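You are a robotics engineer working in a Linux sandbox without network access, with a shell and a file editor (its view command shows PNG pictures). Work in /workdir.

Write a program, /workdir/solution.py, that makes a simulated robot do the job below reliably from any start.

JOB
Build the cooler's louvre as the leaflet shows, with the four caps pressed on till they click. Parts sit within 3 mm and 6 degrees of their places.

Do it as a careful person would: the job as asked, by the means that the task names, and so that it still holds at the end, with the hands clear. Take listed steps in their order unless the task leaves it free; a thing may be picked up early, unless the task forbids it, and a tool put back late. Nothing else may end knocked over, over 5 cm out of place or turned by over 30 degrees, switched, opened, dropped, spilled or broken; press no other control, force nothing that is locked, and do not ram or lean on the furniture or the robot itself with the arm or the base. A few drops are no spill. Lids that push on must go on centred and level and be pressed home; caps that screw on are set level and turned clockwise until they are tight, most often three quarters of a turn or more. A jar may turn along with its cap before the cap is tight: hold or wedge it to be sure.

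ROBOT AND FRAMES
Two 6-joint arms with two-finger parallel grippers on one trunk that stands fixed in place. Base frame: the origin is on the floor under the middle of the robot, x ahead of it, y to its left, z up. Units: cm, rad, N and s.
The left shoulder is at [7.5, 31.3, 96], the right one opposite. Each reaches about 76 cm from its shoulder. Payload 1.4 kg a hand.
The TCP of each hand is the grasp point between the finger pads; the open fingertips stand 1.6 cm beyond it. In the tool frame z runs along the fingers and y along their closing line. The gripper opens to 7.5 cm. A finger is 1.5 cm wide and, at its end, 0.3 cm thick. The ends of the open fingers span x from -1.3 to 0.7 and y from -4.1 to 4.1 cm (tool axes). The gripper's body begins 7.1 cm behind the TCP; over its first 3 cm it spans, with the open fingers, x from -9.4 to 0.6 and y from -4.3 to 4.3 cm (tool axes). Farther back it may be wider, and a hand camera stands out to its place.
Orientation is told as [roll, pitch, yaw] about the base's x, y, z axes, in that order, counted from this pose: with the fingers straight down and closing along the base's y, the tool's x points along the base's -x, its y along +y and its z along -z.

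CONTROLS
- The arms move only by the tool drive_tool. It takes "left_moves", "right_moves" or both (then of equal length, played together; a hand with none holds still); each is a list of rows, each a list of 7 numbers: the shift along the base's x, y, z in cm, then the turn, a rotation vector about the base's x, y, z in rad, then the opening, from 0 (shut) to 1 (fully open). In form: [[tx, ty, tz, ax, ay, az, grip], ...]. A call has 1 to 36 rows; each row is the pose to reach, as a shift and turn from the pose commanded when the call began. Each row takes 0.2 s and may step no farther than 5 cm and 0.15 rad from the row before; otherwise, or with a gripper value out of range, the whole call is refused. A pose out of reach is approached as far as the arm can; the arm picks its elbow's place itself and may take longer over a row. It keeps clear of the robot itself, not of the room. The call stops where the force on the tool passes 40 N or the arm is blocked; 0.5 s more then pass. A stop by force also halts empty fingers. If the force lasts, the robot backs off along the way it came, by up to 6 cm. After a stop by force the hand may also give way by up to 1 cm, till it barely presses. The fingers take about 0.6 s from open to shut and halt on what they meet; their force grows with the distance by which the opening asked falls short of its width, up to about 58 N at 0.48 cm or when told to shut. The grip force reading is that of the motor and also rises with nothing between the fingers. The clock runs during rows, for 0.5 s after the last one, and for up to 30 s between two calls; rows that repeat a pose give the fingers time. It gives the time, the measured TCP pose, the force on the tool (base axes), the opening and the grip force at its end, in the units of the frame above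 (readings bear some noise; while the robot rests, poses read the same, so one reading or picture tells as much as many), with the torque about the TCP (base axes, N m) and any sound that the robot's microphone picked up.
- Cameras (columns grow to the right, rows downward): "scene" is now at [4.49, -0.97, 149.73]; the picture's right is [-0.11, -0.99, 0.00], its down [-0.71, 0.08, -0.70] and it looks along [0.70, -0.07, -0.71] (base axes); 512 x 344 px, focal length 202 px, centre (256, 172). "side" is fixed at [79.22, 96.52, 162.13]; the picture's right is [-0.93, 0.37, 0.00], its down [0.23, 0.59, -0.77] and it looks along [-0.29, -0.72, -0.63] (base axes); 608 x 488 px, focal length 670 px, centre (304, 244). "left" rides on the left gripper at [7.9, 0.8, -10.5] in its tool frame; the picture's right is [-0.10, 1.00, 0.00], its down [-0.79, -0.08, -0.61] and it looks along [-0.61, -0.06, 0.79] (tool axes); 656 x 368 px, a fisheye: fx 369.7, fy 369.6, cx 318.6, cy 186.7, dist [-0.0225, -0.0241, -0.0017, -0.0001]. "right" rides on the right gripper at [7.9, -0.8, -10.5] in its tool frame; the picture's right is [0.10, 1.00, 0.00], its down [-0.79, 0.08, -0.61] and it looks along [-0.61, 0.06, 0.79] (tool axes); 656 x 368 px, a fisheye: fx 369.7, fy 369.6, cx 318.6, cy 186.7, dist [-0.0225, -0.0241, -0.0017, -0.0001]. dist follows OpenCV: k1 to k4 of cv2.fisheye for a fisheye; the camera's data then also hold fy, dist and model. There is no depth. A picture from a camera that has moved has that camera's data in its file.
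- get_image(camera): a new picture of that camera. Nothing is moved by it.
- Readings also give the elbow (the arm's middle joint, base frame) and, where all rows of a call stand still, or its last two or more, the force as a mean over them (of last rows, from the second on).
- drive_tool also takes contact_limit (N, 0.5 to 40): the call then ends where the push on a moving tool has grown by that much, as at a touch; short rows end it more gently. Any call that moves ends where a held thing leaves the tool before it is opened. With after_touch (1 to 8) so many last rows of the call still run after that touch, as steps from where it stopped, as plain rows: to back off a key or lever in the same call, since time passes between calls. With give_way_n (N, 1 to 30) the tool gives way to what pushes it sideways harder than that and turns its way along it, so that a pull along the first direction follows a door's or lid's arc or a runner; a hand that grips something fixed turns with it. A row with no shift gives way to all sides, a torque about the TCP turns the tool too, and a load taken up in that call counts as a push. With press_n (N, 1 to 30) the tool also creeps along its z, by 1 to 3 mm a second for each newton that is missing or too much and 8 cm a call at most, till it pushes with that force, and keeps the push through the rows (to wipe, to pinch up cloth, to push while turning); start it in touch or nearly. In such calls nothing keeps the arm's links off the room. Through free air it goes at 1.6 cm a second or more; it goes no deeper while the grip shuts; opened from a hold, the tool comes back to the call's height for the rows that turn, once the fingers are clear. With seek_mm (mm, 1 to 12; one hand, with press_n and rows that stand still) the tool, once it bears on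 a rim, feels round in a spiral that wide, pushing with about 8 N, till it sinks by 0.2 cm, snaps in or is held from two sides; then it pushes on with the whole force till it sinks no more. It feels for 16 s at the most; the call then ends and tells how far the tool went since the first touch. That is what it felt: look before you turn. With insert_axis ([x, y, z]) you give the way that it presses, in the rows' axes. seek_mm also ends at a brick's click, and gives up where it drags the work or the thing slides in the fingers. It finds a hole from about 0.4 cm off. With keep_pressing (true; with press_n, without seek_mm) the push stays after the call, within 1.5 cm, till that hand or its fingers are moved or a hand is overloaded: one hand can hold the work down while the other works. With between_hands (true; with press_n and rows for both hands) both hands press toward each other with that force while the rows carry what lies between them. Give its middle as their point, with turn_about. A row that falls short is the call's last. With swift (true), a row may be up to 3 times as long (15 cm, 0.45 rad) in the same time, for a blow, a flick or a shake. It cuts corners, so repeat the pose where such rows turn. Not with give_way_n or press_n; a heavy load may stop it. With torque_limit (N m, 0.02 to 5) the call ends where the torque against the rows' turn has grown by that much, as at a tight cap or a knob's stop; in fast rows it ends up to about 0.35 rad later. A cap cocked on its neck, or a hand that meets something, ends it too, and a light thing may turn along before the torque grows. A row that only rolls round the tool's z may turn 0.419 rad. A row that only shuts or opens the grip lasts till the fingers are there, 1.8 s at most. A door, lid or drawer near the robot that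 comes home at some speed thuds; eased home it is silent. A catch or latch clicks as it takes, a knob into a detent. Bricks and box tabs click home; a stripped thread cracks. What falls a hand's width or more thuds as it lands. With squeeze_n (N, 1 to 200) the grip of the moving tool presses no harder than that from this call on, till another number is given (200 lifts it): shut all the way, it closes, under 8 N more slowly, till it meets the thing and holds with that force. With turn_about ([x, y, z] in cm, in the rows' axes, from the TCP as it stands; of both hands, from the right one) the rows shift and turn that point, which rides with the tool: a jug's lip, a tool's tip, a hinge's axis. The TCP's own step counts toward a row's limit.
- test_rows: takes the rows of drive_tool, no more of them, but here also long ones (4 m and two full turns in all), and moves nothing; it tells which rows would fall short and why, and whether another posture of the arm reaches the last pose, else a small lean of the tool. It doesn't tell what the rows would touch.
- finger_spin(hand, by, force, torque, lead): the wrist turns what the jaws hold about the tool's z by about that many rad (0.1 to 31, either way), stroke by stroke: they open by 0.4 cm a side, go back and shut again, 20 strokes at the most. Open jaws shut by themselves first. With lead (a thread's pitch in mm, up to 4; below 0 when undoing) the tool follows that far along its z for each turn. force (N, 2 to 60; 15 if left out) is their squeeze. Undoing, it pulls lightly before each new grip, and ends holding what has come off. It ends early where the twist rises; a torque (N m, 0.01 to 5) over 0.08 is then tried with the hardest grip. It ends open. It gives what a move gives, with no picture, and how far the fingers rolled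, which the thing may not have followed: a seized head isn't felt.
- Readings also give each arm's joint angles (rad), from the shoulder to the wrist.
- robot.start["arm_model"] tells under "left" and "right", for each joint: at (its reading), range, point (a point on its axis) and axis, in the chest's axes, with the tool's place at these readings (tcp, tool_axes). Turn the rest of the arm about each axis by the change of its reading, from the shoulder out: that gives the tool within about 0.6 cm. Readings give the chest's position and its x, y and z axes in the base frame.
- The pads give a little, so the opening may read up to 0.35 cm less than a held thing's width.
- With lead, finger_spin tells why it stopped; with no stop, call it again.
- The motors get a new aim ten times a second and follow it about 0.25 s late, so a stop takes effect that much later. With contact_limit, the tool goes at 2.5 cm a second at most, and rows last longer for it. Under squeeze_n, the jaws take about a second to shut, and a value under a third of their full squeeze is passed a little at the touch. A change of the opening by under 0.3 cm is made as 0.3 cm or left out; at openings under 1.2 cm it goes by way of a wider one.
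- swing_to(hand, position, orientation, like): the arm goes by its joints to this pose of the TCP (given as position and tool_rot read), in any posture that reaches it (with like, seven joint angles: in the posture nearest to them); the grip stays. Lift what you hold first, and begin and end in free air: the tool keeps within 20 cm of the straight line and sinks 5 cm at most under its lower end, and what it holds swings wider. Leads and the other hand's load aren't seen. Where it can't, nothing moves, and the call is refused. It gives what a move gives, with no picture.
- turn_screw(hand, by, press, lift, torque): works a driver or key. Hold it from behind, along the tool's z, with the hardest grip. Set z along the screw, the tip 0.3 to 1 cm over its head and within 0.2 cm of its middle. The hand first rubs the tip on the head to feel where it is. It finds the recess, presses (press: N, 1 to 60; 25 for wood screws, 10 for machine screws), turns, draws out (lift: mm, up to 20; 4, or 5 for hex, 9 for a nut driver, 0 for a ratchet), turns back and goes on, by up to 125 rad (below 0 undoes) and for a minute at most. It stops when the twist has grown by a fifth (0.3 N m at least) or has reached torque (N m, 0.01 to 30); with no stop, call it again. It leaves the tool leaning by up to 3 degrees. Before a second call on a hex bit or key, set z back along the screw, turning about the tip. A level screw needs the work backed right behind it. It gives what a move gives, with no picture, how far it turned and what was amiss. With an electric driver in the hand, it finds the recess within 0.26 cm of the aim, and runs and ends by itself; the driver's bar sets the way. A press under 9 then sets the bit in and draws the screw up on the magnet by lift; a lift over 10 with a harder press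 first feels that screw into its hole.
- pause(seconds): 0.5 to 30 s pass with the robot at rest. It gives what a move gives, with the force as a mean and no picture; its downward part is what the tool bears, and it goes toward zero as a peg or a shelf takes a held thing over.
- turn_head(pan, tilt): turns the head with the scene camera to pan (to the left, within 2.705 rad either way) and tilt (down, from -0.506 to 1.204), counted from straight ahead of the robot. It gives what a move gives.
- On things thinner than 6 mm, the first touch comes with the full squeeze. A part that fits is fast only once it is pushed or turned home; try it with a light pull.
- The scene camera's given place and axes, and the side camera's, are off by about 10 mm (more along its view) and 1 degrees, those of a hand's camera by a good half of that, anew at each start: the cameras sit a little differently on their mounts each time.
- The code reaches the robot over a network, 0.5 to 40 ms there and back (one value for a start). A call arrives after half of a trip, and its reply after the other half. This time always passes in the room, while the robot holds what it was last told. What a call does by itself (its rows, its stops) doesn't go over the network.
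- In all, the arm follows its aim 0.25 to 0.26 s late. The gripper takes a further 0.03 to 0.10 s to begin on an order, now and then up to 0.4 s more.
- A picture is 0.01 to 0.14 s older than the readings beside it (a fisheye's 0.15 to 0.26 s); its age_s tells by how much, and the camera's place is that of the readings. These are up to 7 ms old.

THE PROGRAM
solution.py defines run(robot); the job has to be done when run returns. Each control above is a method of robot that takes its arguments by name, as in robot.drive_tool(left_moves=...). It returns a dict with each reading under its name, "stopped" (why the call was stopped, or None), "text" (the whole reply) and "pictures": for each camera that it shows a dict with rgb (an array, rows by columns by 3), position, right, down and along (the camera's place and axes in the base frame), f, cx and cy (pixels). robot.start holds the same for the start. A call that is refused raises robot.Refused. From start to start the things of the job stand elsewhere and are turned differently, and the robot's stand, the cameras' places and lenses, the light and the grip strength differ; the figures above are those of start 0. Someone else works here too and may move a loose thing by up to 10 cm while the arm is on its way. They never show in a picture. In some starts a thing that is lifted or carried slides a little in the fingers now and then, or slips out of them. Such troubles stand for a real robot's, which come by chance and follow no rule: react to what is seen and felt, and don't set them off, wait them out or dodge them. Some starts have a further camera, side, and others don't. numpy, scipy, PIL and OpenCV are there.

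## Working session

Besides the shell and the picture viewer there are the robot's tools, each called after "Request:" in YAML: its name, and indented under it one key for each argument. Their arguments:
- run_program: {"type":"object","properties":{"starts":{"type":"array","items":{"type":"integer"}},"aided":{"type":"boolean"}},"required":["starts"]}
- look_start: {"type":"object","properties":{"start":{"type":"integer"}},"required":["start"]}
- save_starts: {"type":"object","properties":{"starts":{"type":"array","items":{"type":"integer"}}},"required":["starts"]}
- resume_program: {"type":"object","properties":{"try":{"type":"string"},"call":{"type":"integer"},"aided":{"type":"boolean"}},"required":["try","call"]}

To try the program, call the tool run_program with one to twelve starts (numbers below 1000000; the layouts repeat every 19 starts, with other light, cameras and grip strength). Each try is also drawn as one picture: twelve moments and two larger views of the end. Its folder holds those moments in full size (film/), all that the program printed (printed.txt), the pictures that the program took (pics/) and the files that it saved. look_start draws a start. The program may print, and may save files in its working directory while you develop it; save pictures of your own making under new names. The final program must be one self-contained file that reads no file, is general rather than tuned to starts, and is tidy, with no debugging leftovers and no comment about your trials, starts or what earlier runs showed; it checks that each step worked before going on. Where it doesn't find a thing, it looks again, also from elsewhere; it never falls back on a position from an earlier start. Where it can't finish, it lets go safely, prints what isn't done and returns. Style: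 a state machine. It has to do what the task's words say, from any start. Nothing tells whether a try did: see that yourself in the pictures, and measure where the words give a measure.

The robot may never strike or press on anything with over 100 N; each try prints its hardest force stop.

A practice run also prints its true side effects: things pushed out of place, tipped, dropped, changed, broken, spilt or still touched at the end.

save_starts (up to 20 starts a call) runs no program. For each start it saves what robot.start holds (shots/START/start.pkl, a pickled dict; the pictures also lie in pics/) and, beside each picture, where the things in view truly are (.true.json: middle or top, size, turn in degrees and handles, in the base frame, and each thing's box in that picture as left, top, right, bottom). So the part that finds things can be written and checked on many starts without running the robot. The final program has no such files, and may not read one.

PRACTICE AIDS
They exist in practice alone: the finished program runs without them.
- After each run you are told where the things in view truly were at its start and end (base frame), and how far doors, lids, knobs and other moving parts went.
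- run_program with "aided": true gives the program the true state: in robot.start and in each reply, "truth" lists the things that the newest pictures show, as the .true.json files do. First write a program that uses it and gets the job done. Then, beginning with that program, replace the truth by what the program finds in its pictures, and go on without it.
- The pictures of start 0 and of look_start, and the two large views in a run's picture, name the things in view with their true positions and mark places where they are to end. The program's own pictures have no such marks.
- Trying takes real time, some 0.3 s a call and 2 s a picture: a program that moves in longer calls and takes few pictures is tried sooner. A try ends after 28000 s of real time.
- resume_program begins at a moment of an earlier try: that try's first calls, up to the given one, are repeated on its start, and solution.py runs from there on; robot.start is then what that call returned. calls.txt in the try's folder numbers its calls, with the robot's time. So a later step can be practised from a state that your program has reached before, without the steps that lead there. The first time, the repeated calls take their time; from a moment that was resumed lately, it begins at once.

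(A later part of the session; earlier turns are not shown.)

View /workdir/runs/003_start3/film.png

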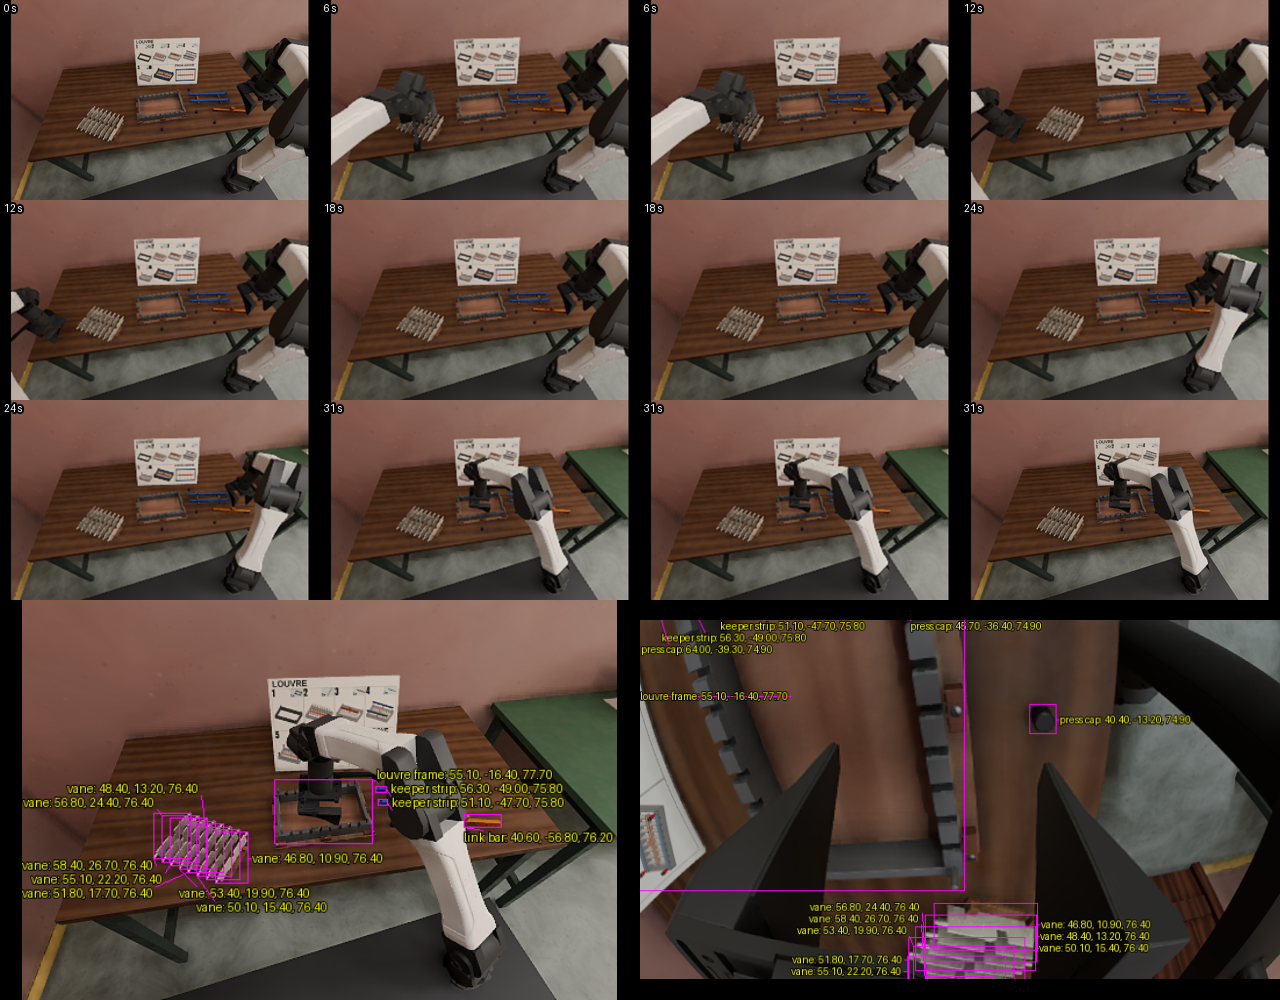

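```bash
cd /workdir; cat > dev/mont.py <<'E'
import sys,cv2,numpy as np
def mont(files,out,cols=2,scale=1.0,rot=False):
    ims=[]
    for f in files:
        im=cv2.imread(f)
        if rot: im=im[::-1,::-1].copy()
        im=cv2.resize(im,None,fx=scale,fy=scale,interpolation=cv2.INTER_CUBIC if scale>1 else cv2.INTER_AREA)
        cv2.putText(im,f.split('/')[-1][:-4],(5,15),0,0.5,(0,255,255),1)
        ims.append(im)
    h=max(i.shape[0] for i in ims); w=max(i.shape[1] for i in ims)
    ims=[cv2.copyMakeBorder(i,0,h-i.shape[0],0,w-i.shape[1],0) for i in ims]
    while len(ims)%cols: ims.append(np.zeros_like(ims[0]))
    cv2.imwrite(out,np.vstack([np.hstack(ims[r:r+cols]) for r in range(0,len(ims),cols)]))
if __name__=='__main__':
    mont(sys.argv[3:],'/tmp/m.png',int(sys.argv[1]),float(sys.argv[2]))
E
P=runs/003_start3/pics; python3 dev/mont.py 2 1.2 $P/011_left.png $P/015_left.png $P/027_right.png $P/030_right.png $P/032_right.png $P/034_right.png; python3 -c "
import pickle
L=pickle.load(open('runs/003_start3/log.pkl','rb'))
for e in L:
    if e[0]=='go':
        for l in e[5]['text'].split('\n'):
            if 'reach' in l: print(l)
"
```

```text
left hand out of reach, approached as far as the arm can: row 2 (row 2: joint 4 at its end (1 is at the shoulder); short by 1.0 cm and 0.0 rad)
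left hand out of reach, approached as far as the arm can: row 2 (row 2: joint 4 at its end (1 is at the shoulder); short by 1.0 cm and 0.0 rad)
right hand out of reach, approached as far as the arm can: row 7 (row 7: joint 4 at its end (1 is at the shoulder); short by 2.7 cm and 0.0 rad)
```

View /tmp/m.png

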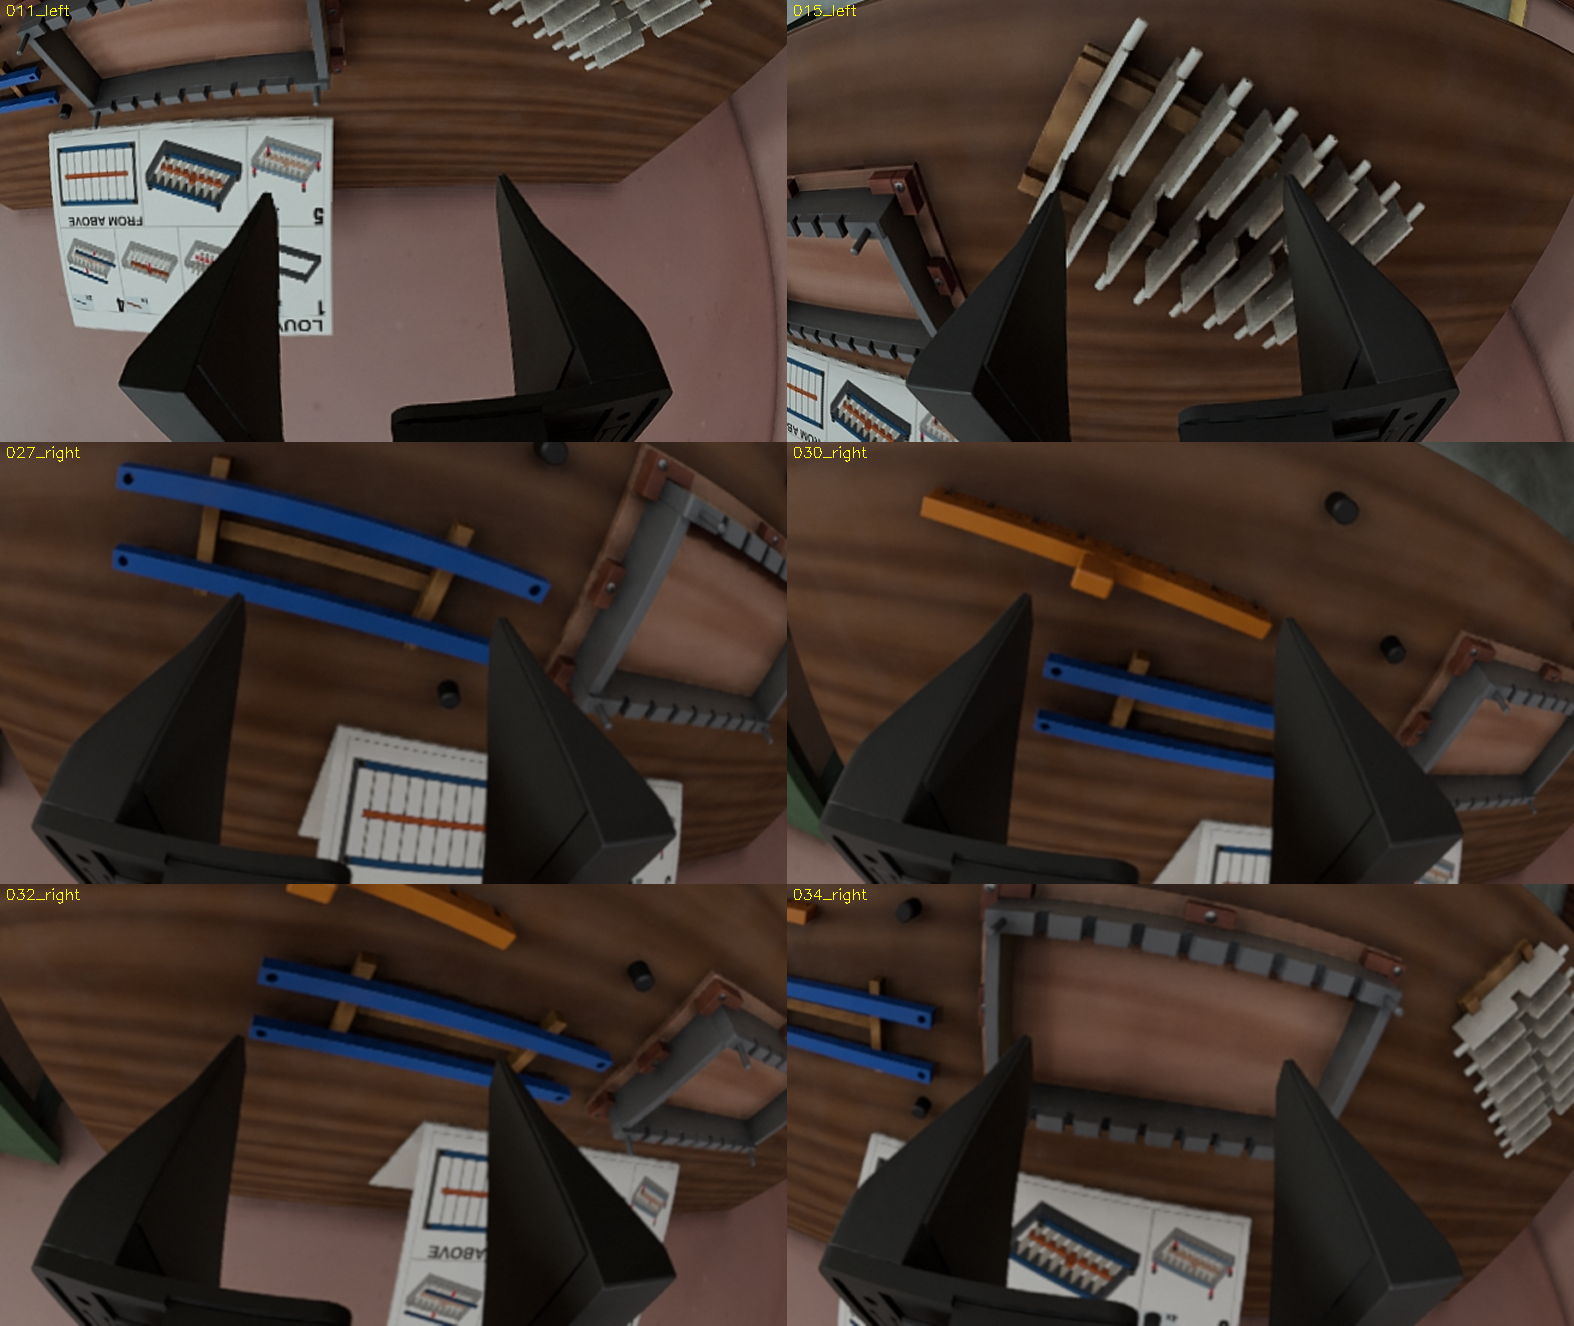

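```bash
cd /workdir; cat > dev/kin0.py <<'E'
import numpy as np,pickle
from scipy.spatial.transform import Rotation as Rot
np.set_printoptions(precision=3,suppress=True,linewidth=160)
R0=np.diag([-1.,1.,-1.])
def rpy(r,p,y): return Rot.from_euler('xyz',[r,p,y]).as_matrix()@R0
def fk(m,q,pts=False):
    R=np.eye(3);t=np.zeros(3);P=[];A=[]
    for a,p,d in zip(m['axis'],m['point'],np.array(q)-m['at']):
        a=np.array(a);p=np.array(p)
        P.append(R@p+t);A.append(R@a)
        if not a.any(): continue
        r=Rot.from_rotvec(a/np.linalg.norm(a)*d).as_matrix()
        t=R@(p-r@p)+t; R=R@r
    o=np.array([0,0,96.])
    if pts: return np.array(P)+o,np.array(A)
    return R@m['tcp']+t+o, R@np.array(m['tool_axes']).T
if __name__=='__main__':
    st=pickle.load(open('shots/3/start.pkl','rb'))
    for e in pickle.load(open('runs/003_start3/log.pkl','rb')):
        if e[0]=='go':
            s=e[1];r=e[5]
            p,R=fk(st['arm_model'][s],r[s+'_joint angles'])
            print(s,p-r[s+'_position'],np.degrees(Rot.from_matrix(R@rpy(*r[s+'_tool_rot']).T).as_rotvec()))
    for k in (3,0,5):
      st=pickle.load(open(f'shots/{k}/start.pkl','rb'))
      for s in('left','right'):
        m=st['arm_model'][s]
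        q=[0,0,0,np.pi/2,np.pi/2,np.pi/2,0]
        P,A=fk(m,q,True)
        if k==3: print(np.hstack([P,A]))
        print(*fk(m,q)[0],fk(m,q)[1].ravel())
E
python3 dev/kin0.py
```

```text
left [-0.017  0.024  0.017] [-0.04   0.01  -0.005]
left [-0.027  0.041 -0.007] [ 0.067  0.016 -0.004]
left [0.021 0.01  0.042] [-0.089 -0.053  0.111]
left [-0.036  0.003 -0.04 ] [ 0.05   0.083 -0.007]
left [-0.034  0.014  0.047] [0.011 0.033 0.037]
left [-0.024  0.024 -0.051] [-0.017  0.16   0.113]
left [ 0.013 -0.031 -0.009] [-0.035  0.051 -0.004]
left [-0.038  0.01   0.028] [ 0.054  0.074 -0.064]
left [-0.052  0.038 -0.028] [-0.076  0.11  -0.004]
left [-0.035  0.018  0.029] [ 0.056  0.001 -0.004]
right [0.056 0.018 0.012] [ 0.089 -0.076  0.055]
right [ 0.036 -0.002 -0.008] [-0.061 -0.021  0.055]
right [-0.024 -0.003 -0.013] [0.07  0.076 0.053]
right [ 0.016 -0.032  0.048] [ 0.033 -0.088 -0.089]
right [-0.007 -0.044 -0.022] [-0.125  0.172 -0.062]
right [ 0.006  0.021 -0.001] [-0.088 -0.028 -0.003]
[[  6.     30.     91.91    0.      0.     -1.   ]
 [  8.003  29.999  96.      0.      1.      0.   ]
 [  8.003  29.999  96.      0.      0.      0.   ]
 [  8.002  29.999 122.397   0.      1.     -0.   ]
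 [ 32.502  29.991 128.394   0.      1.      0.   ]
 [ 36.447  29.995 120.994   1.     -0.     -0.   ]
 [ 32.498  30.001 117.472   0.      0.      1.   ]]
28.09521753442984 30.000779738028626 104.36806093785049 [-1.  0. -0.  0.  1. -0.  0. -0. -1.]
[[  6.    -30.     91.91    0.      0.      1.   ]
 [  8.004 -29.998  96.      0.      1.      0.   ]
 [  8.004 -29.998  96.      0.      0.      0.   ]
 [  7.995 -30.001 122.4     0.      1.     -0.   ]
 [ 32.496 -30.005 128.398   0.      1.     -0.   ]
 [ 36.448 -30.006 121.005  -1.      0.     -0.   ]
 [ 32.499 -30.002 117.467   0.      0.     -1.   ]]
28.105434799712317 -29.99925724749172 104.37250395169221 [-1.  0.  0.  0.  1.  0. -0.  0. -1.]
28.097037522759408 29.99749046765369 104.36916473249549 [-1.  0.  0.  0.  1.  0. -0.  0. -1.]
28.09807606969124 -30.002202325081704 104.3666710691262 [-1. -0. -0.  0.  1.  0.  0.  0. -1.]
28.09765522105307 29.995713605769687 104.37392029422476 [-1. -0.  0. -0.  1. -0. -0. -0. -1.]
28.09833390499013 -29.99864884469055 104.36906235199541 [-1.  0. -0.  0.  1. -0.  0. -0. -1.]
```

```bash
cd /workdir; df -h . | tail -1; python3 -c "
import pickle,cv2,glob,numpy as np
L=[e for e in pickle.load(open('runs/003_start3/log.pkl','rb')) if e[0]=='pic']
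F=sorted(glob.glob('runs/003_start3/pics/*.png'))[4:]
print([np.abs(cv2.imread(f)[...,::-1].astype(int)-e[5]['pictures'][e[1]]['rgb']).max() for e,f in zip(L,F)])
"
cat > dev/explib.py <<'E'
import numpy as np, pickle, time
from scipy.spatial.transform import Rotation as Rot
np.set_printoptions(precision=2,suppress=True,linewidth=200)
R0=np.diag([-1.,1.,-1.])
def rpy(r,p,y): return Rot.from_euler('xyz',[r,p,y]).as_matrix()@R0
def ori(yaw,tilt,roll=0): return rpy(np.radians(roll),-np.radians(tilt),np.radians(yaw))
LO=np.array([-2.583,-1.536,0.035,-1.536,0.035,-2.059]);HI=np.array([3.019,2.059,3.054,1.536,3.107,2.059])
FORE=np.hypot(24.5,6.0);BEND=np.arctan2(6.0,24.5)
def ik(side,p,R):
    s=1 if side=='left' else -1
    W=np.array(p)-R@[4.4,0,16.63]-[6,30*s,96]
    az=np.arctan2(W[1],W[0])
    ph,a,b=Rot.from_matrix(Rot.from_euler('z',-az).as_matrix()@R@R0).as_euler('YXZ')
    r=np.hypot(W[0],W[1])-2+7.4*np.sin(ph); z=W[2]+7.4*np.cos(ph)
    d=np.hypot(r,z)
    c=np.clip((d*d-26.4**2-FORE**2)/(2*26.4*FORE),-1,1); e=np.arccos(c)
    q2=np.arctan2(r,z)-np.arctan2(FORE*np.sin(e),26.4+FORE*np.cos(e)); q4=e+BEND
    q=np.array([-s*az,q2,q4,ph-q2-q4+np.pi,np.pi/2+s*a,s*b])
    return q,26.4+FORE-d,min((q-LO).min(),(HI-q).min())
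LOG=[]
def strip(r): return {k:(v if k!='pictures' else {c:{a:b for a,b in p.items() if a!='rgb'} for c,p in v.items()}) for k,v in r.items()}
class Arm:
    def __init__(s,robot,side):
        s.robot,s.side=robot,side
        s.last=robot.start
        s.p=np.array(robot.start[side+'_position'],float); s.R=rpy(*robot.start[side+'_tool_rot']); s.g=1.0
    def pos(s): return np.array(s.last[s.side+'_position'])
    def rot(s): return rpy(*s.last[s.side+'_tool_rot'])
    def go(s,p=None,R=None,g=None,step=3.0,hold=0,verbose=False,**kw):
        p=s.p if p is None else np.array(p,float); R=s.R if R is None else R; g=s.g if g is None else g
        d=p-s.p; rv=Rot.from_matrix(R@s.R.T).as_rotvec()
        n=int(max(1,np.ceil(np.linalg.norm(d)/step),np.ceil(np.linalg.norm(rv)/0.12)))
        for k in range(1,n+1):
            q,m,j=ik(s.side,s.p+d*k/n,Rot.from_rotvec(rv*k/n).as_matrix()@s.R)
            if m<0.1 or j<0.01:
                print('UNREACHABLE',s.side,p,k,n,q,m,j); return None
        if n+hold>36:
            s.go(s.p+d/2,Rot.from_rotvec(rv/2).as_matrix()@s.R,g,step,**kw); return s.go(p,R,g,step,hold,verbose,**kw)
        rows=[[*(d*k/n),*(rv*k/n),g] for k in range(1,n+1)]; rows+= [rows[-1]]*hold
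        rows=[[float(v) for v in r] for r in rows]
        r=s.robot.drive_tool(**{s.side+'_moves':rows},**kw)
        s.p,s.R,s.g,s.last=p,R,g,r
        LOG.append(('go',s.side,p,R,g,strip(r)))
        if r['stopped'] or 'reach' in r['text']:
            print('STOP',r['stopped'],[l for l in r['text'].split('\n') if 'reach' in l]); s.p,s.R=s.pos(),s.rot()
        if verbose: print(s.side,'cmd',p,'err',(s.pos()-p),'dq',(ik(s.side,s.pos(),s.rot())[0]-q)*1000,'F',r[s.side+'_wrist_force'],'w',r[s.side+'_width'])
        return r
    def pic(s,cam=None):
        r=s.robot.get_image(camera=cam or s.side)
        LOG.append(('pic',cam or s.side,s.p,s.R,s.g,strip(r),strip(s.last)))
        return r
    def shot(s,p,R,g=None):
        if s.go(p,R,g,hold=2): s.pic()
def dump():
    pickle.dump(LOG,open('log.pkl','wb'))
E
cat dev/explib.py > solution.py; cat >> solution.py <<'E'
def run(robot):
    L=Arm(robot,'left'); Rr=Arm(robot,'right')
    Rr.go([40,-35,92],ori(0,10))
    Rr.shot([44,-56,80.5],ori(-20,10))
    Rr.shot([41,-56,81],ori(-20,30))
    Rr.shot([36,-56,77.5],ori(-20,35))
    Rr.go([38,-52,86],ori(-20,30))
    Rr.shot([52,-58,79],ori(-14,10))
    Rr.shot([52,-48,79],ori(-14,10))
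    Rr.go([50,-30,88],ori(0,10))
    Rr.shot([50,-26,84],ori(0,10))
    Rr.shot([50,-16,84],ori(-7,5))
    Rr.shot([50,-16,83],ori(-7,30))
    Rr.shot([60,-16,84],ori(-7,30))
    Rr.shot([56,-16,88],ori(-7,25),0.0)
    Rr.shot([52,-20,88],ori(80,0),0.2)
    Rr.shot([50,-20,83.5],ori(80,0),0.5)
    Rr.shot([50,-10,83.5],ori(80,20),1)
    Rr.shot([50,-20,90],ori(0,15),1)
    Rr.shot([55,-25,90],ori(0,20),1)
    Rr.shot([66,-32,92],ori(0,50),1)
    Rr.shot([64,-30,96],ori(20,45),1)
    Rr.go([45,-30,92],ori(0,10))
    Rr.go([35,-10,95],ori(0,0))
    L.go([40,30,92],ori(0,5))
    L.shot([48,14,82],ori(-37,5))
    L.shot([52,19,82],ori(-37,5))
    L.shot([46,18,82],ori(-37,20))
    L.go([46,18,88],ori(-37,20))
    L.shot([50,14,86],ori(-100,10))
    L.go([46,25,90],ori(0,10))
    L.shot([56,27,82],ori(53,10))
    L.go([40,20,92],ori(0,10))
    L.shot([33,10,98],ori(-90,45))
    dump()
E
```

```text
/dev/vda        252G  1.5G   80G   2% /
[np.int64(0), np.int64(0), np.int64(0), np.int64(0), np.int64(0), np.int64(0), np.int64(0), np.int64(0), np.int64(0), np.int64(0), np.int64(0), np.int64(0), np.int64(0), np.int64(0), np.int64(0), np.int64(0)]
```

Request:
run_program:
  starts: [3]

```text
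start 3: the program ran to its end; ended at 64 s after 53 calls; force stops 0; side effects: none; picture: runs/004_start3/film.png
truly, at the start (base frame, cm): vane middle [58.4, 26.7, 76.4], turned -127.0 degrees; vane middle [56.8, 24.4, 76.4], turned -127.0 degrees; vane middle [55.1, 22.2, 76.4], turned -127.0 degrees; vane middle [53.4, 19.9, 76.4], turned -127.0 degrees; vane middle [51.8, 17.7, 76.4], turned -127.0 degrees; vane middle [50.1, 15.4, 76.4], turned -127.0 degrees; vane middle [48.4, 13.2, 76.4], turned -127.0 degrees; vane middle [46.8, 10.9, 76.4], turned -127.0 degrees; link bar middle [40.6, -56.8, 76.2], turned 70.0 degrees; keeper strip middle [51.1, -47.7, 75.8], turned -104.0 degrees; keeper strip middle [56.3, -49.0, 75.8], turned -104.0 degrees; press cap middle [45.7, -36.4, 74.9], turned -20.0 degrees; press cap middle [40.4, -13.2, 74.9], turned 58.0 degrees; press cap middle [36.2, -43.5, 74.9], turned -163.0 degrees; press cap middle [64.0, -39.3, 74.9], turned 88.0 degrees; strip rest middle [53.7, -48.4, 74.7], turned -104.0 degrees
truly, at the end (base frame, cm): vane middle [58.4, 26.7, 76.4], turned -127.0 degrees; vane middle [56.8, 24.4, 76.4], turned -127.0 degrees; vane middle [55.1, 22.2, 76.4], turned -127.0 degrees; vane middle [53.4, 19.9, 76.4], turned -127.0 degrees; vane middle [51.8, 17.7, 76.4], turned -127.0 degrees; vane middle [50.1, 15.4, 76.4], turned -127.0 degrees; vane middle [48.4, 13.2, 76.4], turned -127.0 degrees; vane middle [46.8, 10.9, 76.4], turned -127.0 degrees; link bar middle [40.6, -56.8, 76.2], turned 70.0 degrees; keeper strip middle [51.1, -47.7, 75.8], turned -104.0 degrees; keeper strip middle [56.3, -49.0, 75.8], turned -104.0 degrees; press cap middle [45.7, -36.4, 74.9], turned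 -20.0 degrees; press cap middle [40.4, -13.2, 74.9], turned 58.0 degrees; press cap middle [36.2, -43.5, 74.9], turned -163.0 degrees; press cap middle [64.0, -39.3, 74.9], turned 88.0 degrees; louvre frame middle [55.1, -16.4, 77.7], turned -97.0 degrees
UNREACHABLE right [ 52. -58.  79.] 6 6 [-0.54  1.43  0.24  1.31  1.52 -0.29] -0.9072104784467143 0.2051710078601731
```

```bash
cd /workdir; cat > dev/mont.py <<'E'
import sys,cv2,numpy as np
def mont(files,out,cols=2,scale=1.0,rot=True,gamma=0.7):
    ims=[]
    for f in files:
        im=cv2.imread(f)
        im=(255*(im/255.)**gamma).astype(np.uint8)
        if rot and im.shape[0]==368: im=im[::-1,::-1].copy()
        im=cv2.resize(im,None,fx=scale,fy=scale,interpolation=cv2.INTER_CUBIC if scale>1 else cv2.INTER_AREA)
        cv2.putText(im,f.split('/')[-1][:-4],(5,15),0,0.5,(0,255,255),1)
        ims.append(im)
    tile(ims,out,cols)
def tile(ims,out,cols):
    h=max(i.shape[0] for i in ims); w=max(i.shape[1] for i in ims)
    ims=[cv2.copyMakeBorder(i,0,h-i.shape[0],0,w-i.shape[1],0) for i in ims]
    while len(ims)%cols: ims.append(np.zeros_like(ims[0]))
    cv2.imwrite(out,np.vstack([np.hstack(ims[r:r+cols]) for r in range(0,len(ims),cols)]))
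if __name__=='__main__':
    mont(sys.argv[3:],'/tmp/m.png',int(sys.argv[1]),float(sys.argv[2]))
E
F=($(ls runs/004_start3/pics/*.png | tail -n +5)); echo ${#F[@]}; python3 dev/mont.py 3 1 ${F[@]:0:12}; cp /tmp/m.png /tmp/m1.png;  python3 dev/mont.py 3 1 ${F[@]:12}
```

```text
22
```

View /tmp/m1.png

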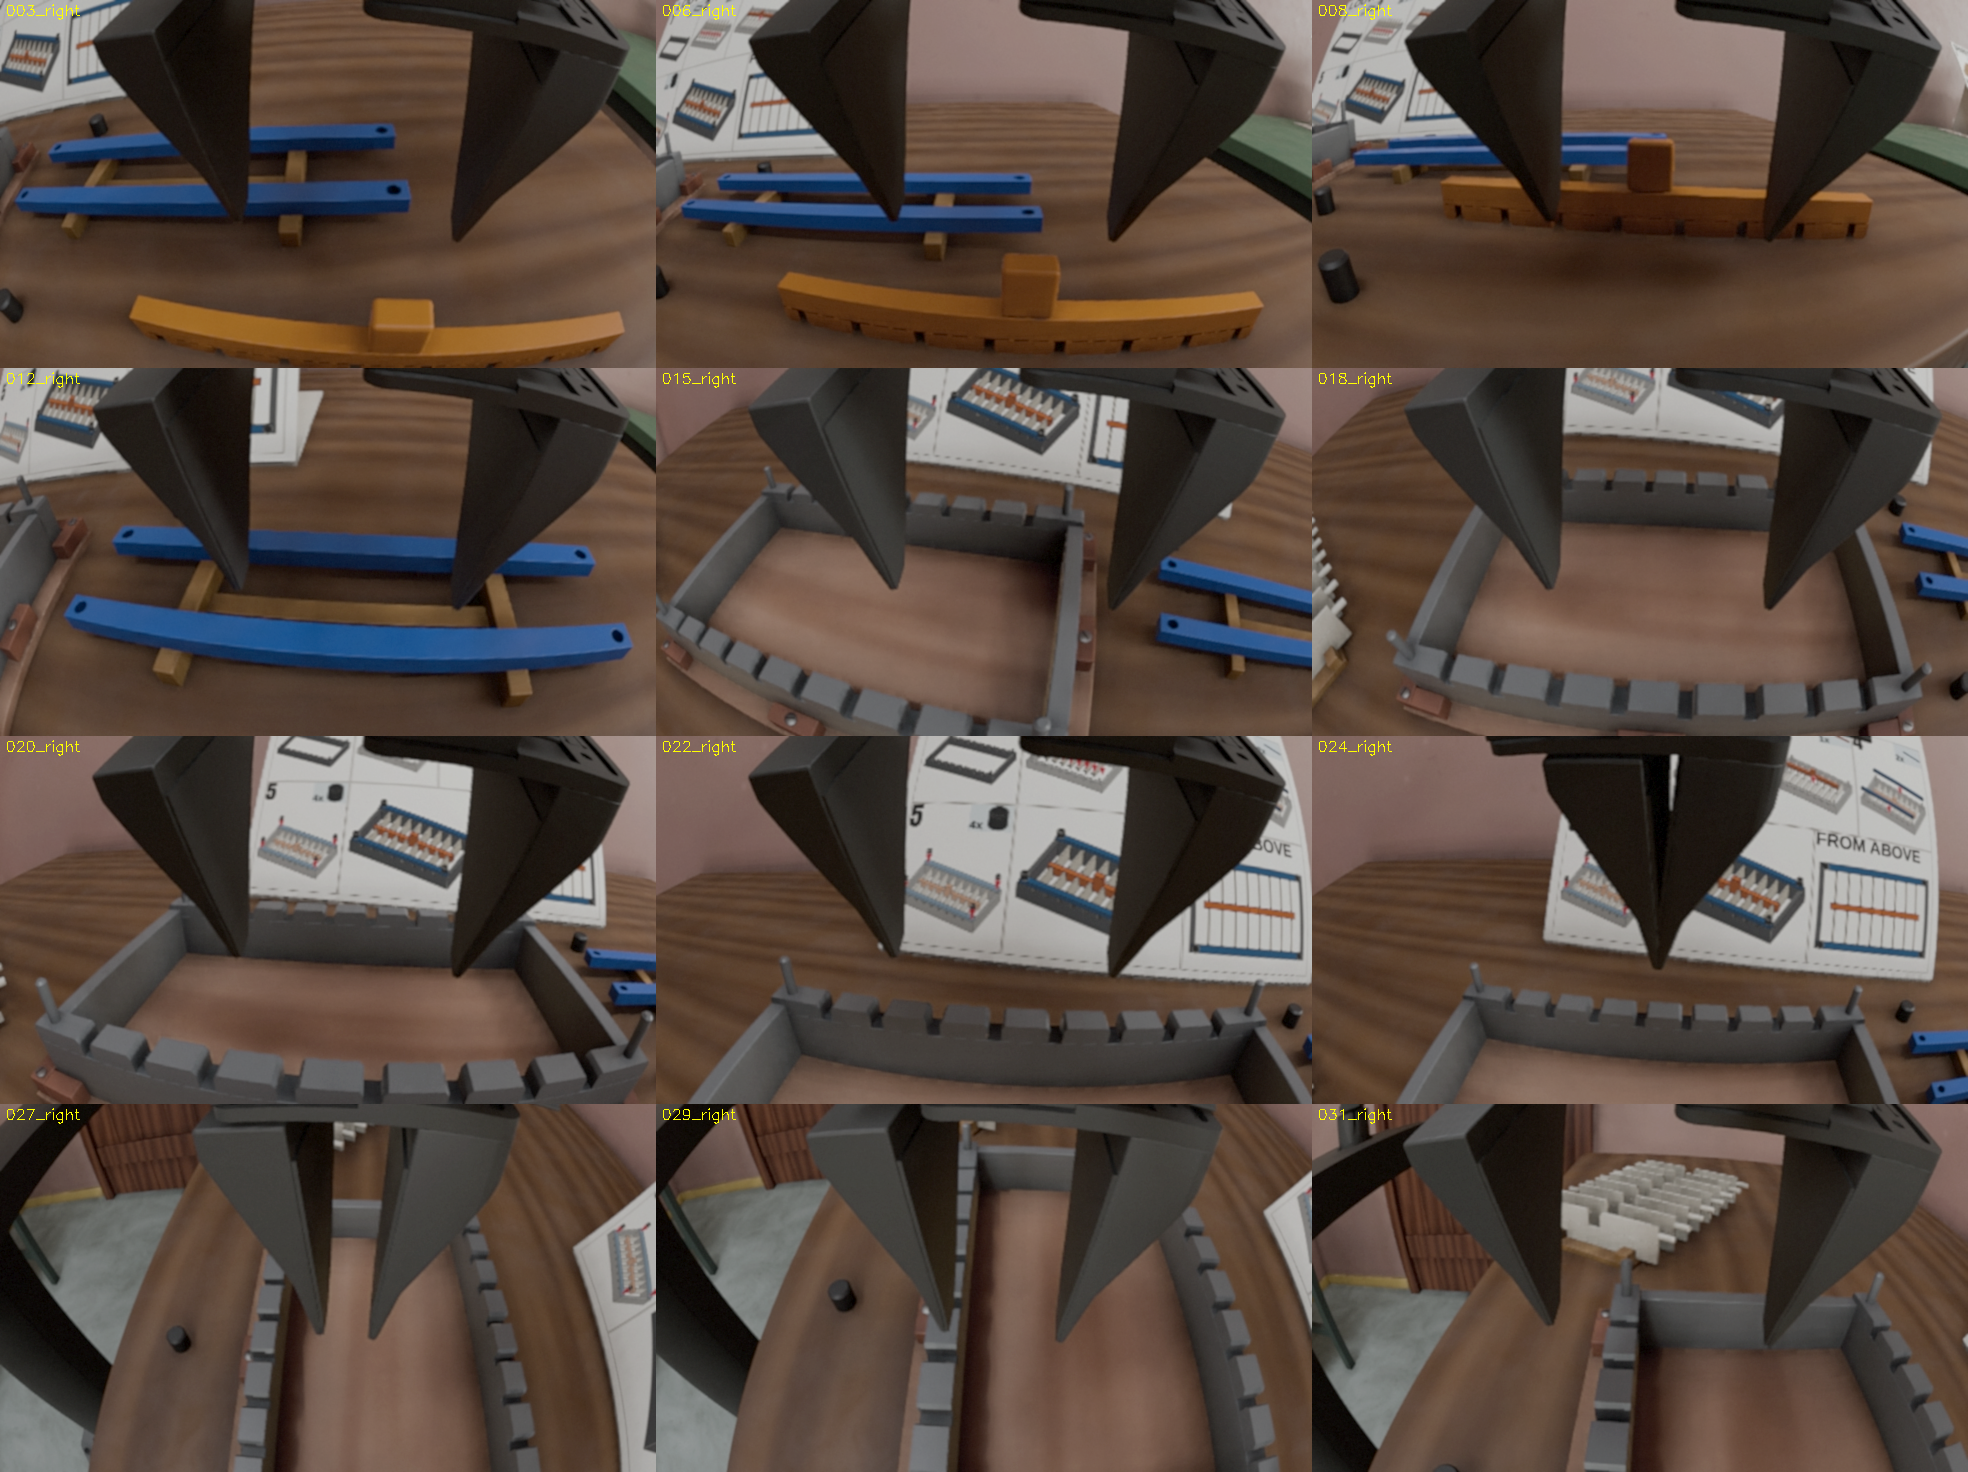

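View /tmp/m.png

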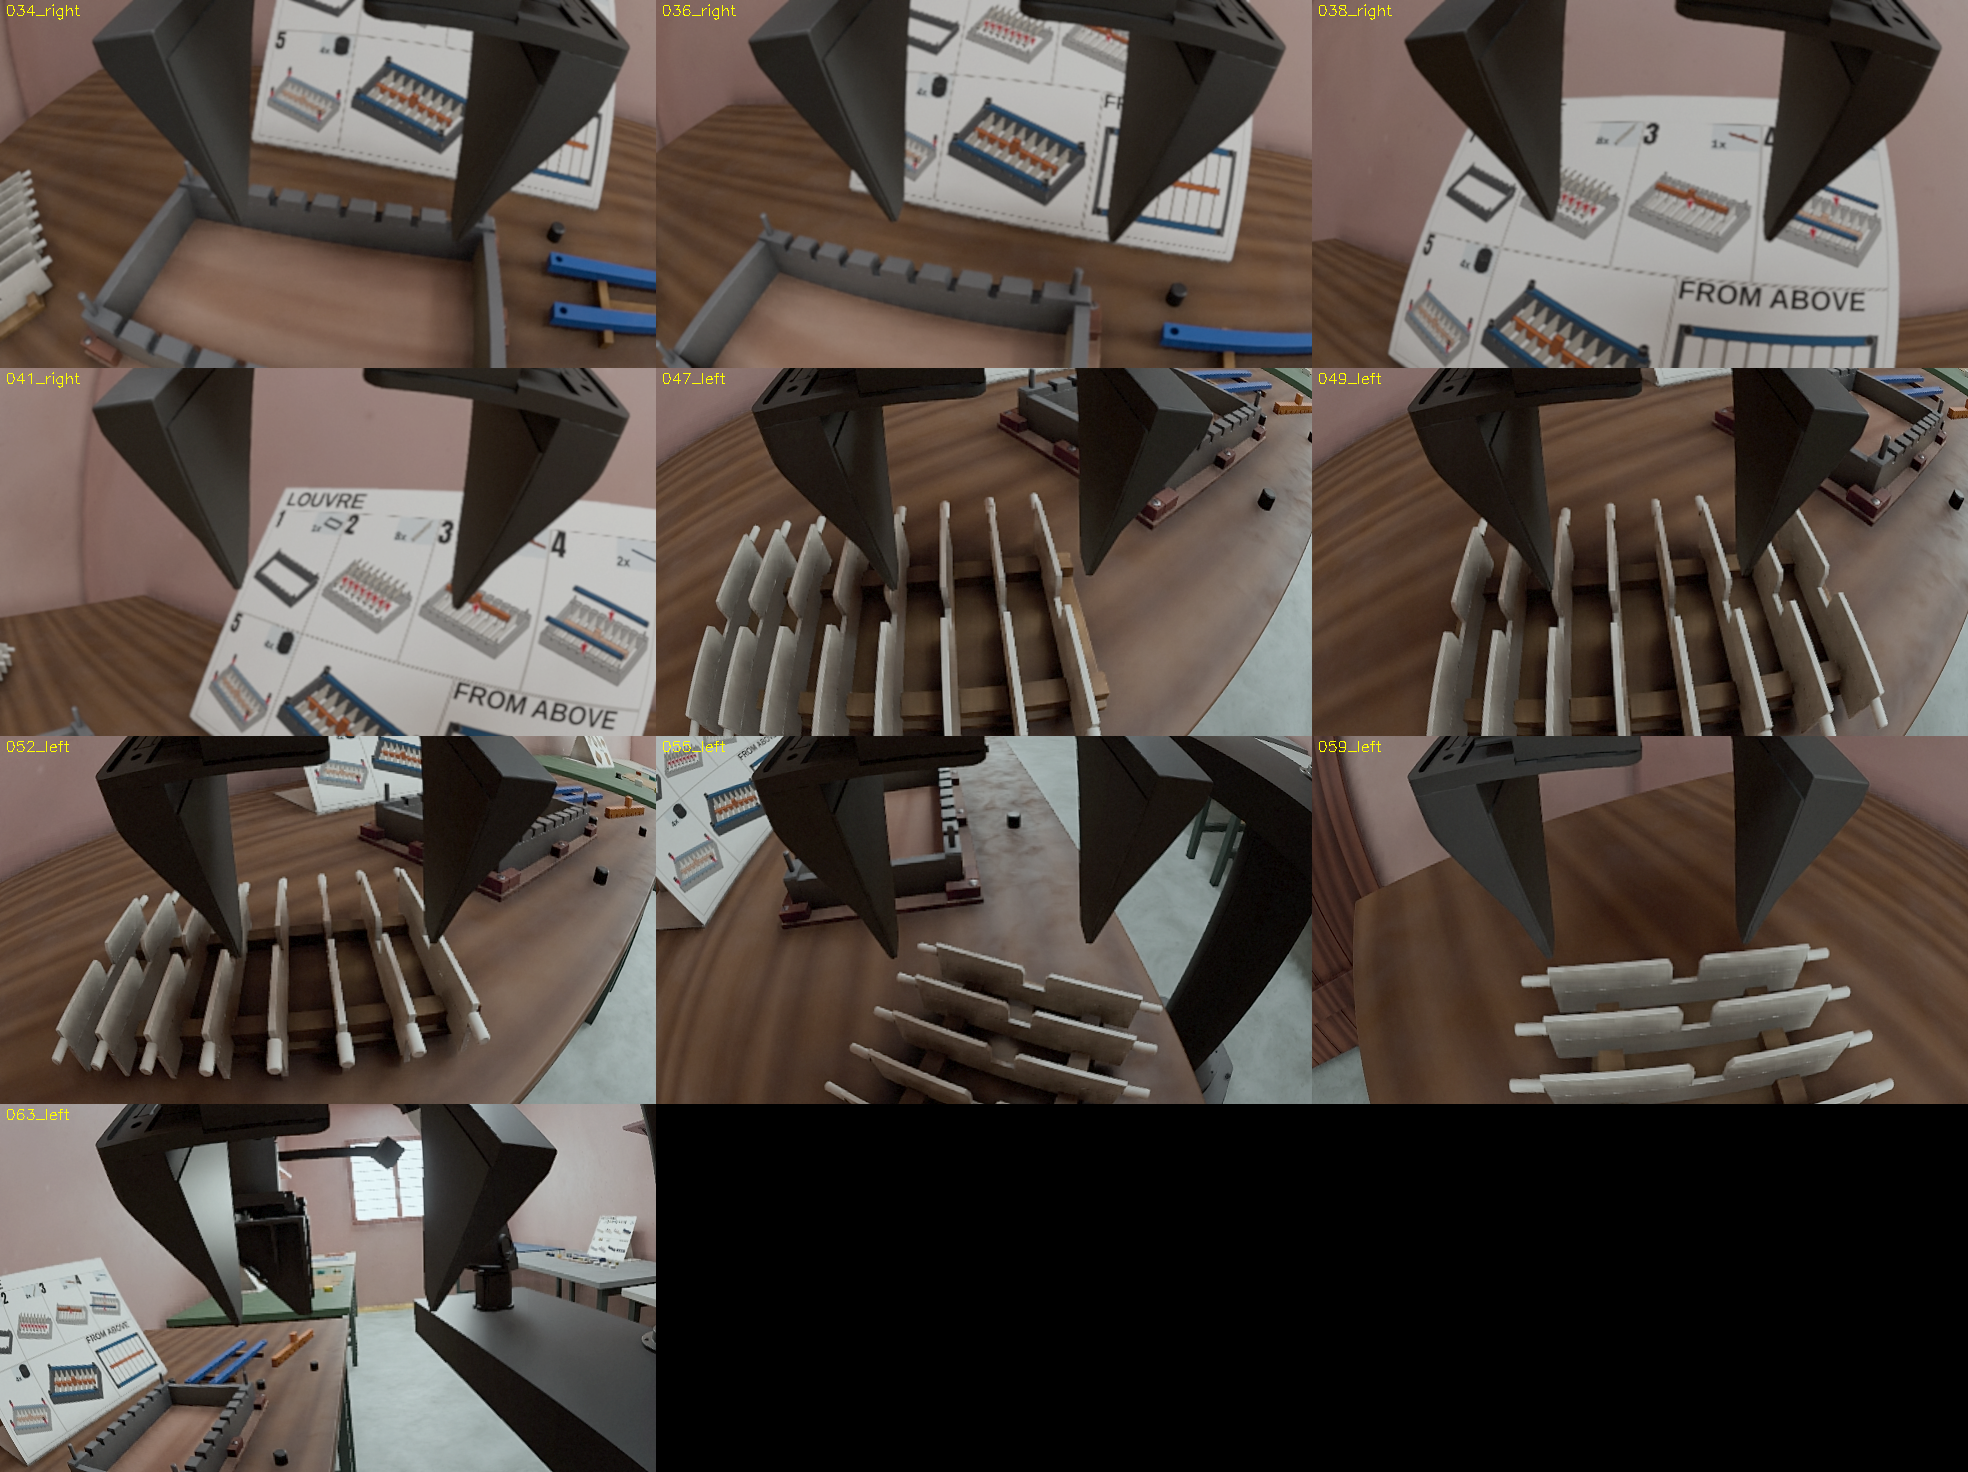

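```bash
cd /workdir; cat dev/explib.py > solution.py; cat >> solution.py <<'E'
def run(robot):
    t=time.time()
    L=Arm(robot,'left'); Rr=Arm(robot,'right')
    L.shot([27,42,101],ori(0,0),0.0)
    Rr.shot([27,-48,101],ori(-10,0),0.0)
    Rr.shot([30,-30,101],ori(0,0),0.0)
    Rr.shot([31,-10,100],ori(10,0),0.0)
    Rr.shot([48,-10,88],ori(15,5),0.0)
    Rr.go([30,-30,101],ori(0,0),0.0)
    L.shot([31,20,101],ori(0,0),0.0)
    L.shot([33,6,98],ori(-10,3),0.0)
    L.shot([48,10,88],ori(-15,5),0.0)
    dump()
    print(round(time.time()-t))
E
```

```text
(no output)
```

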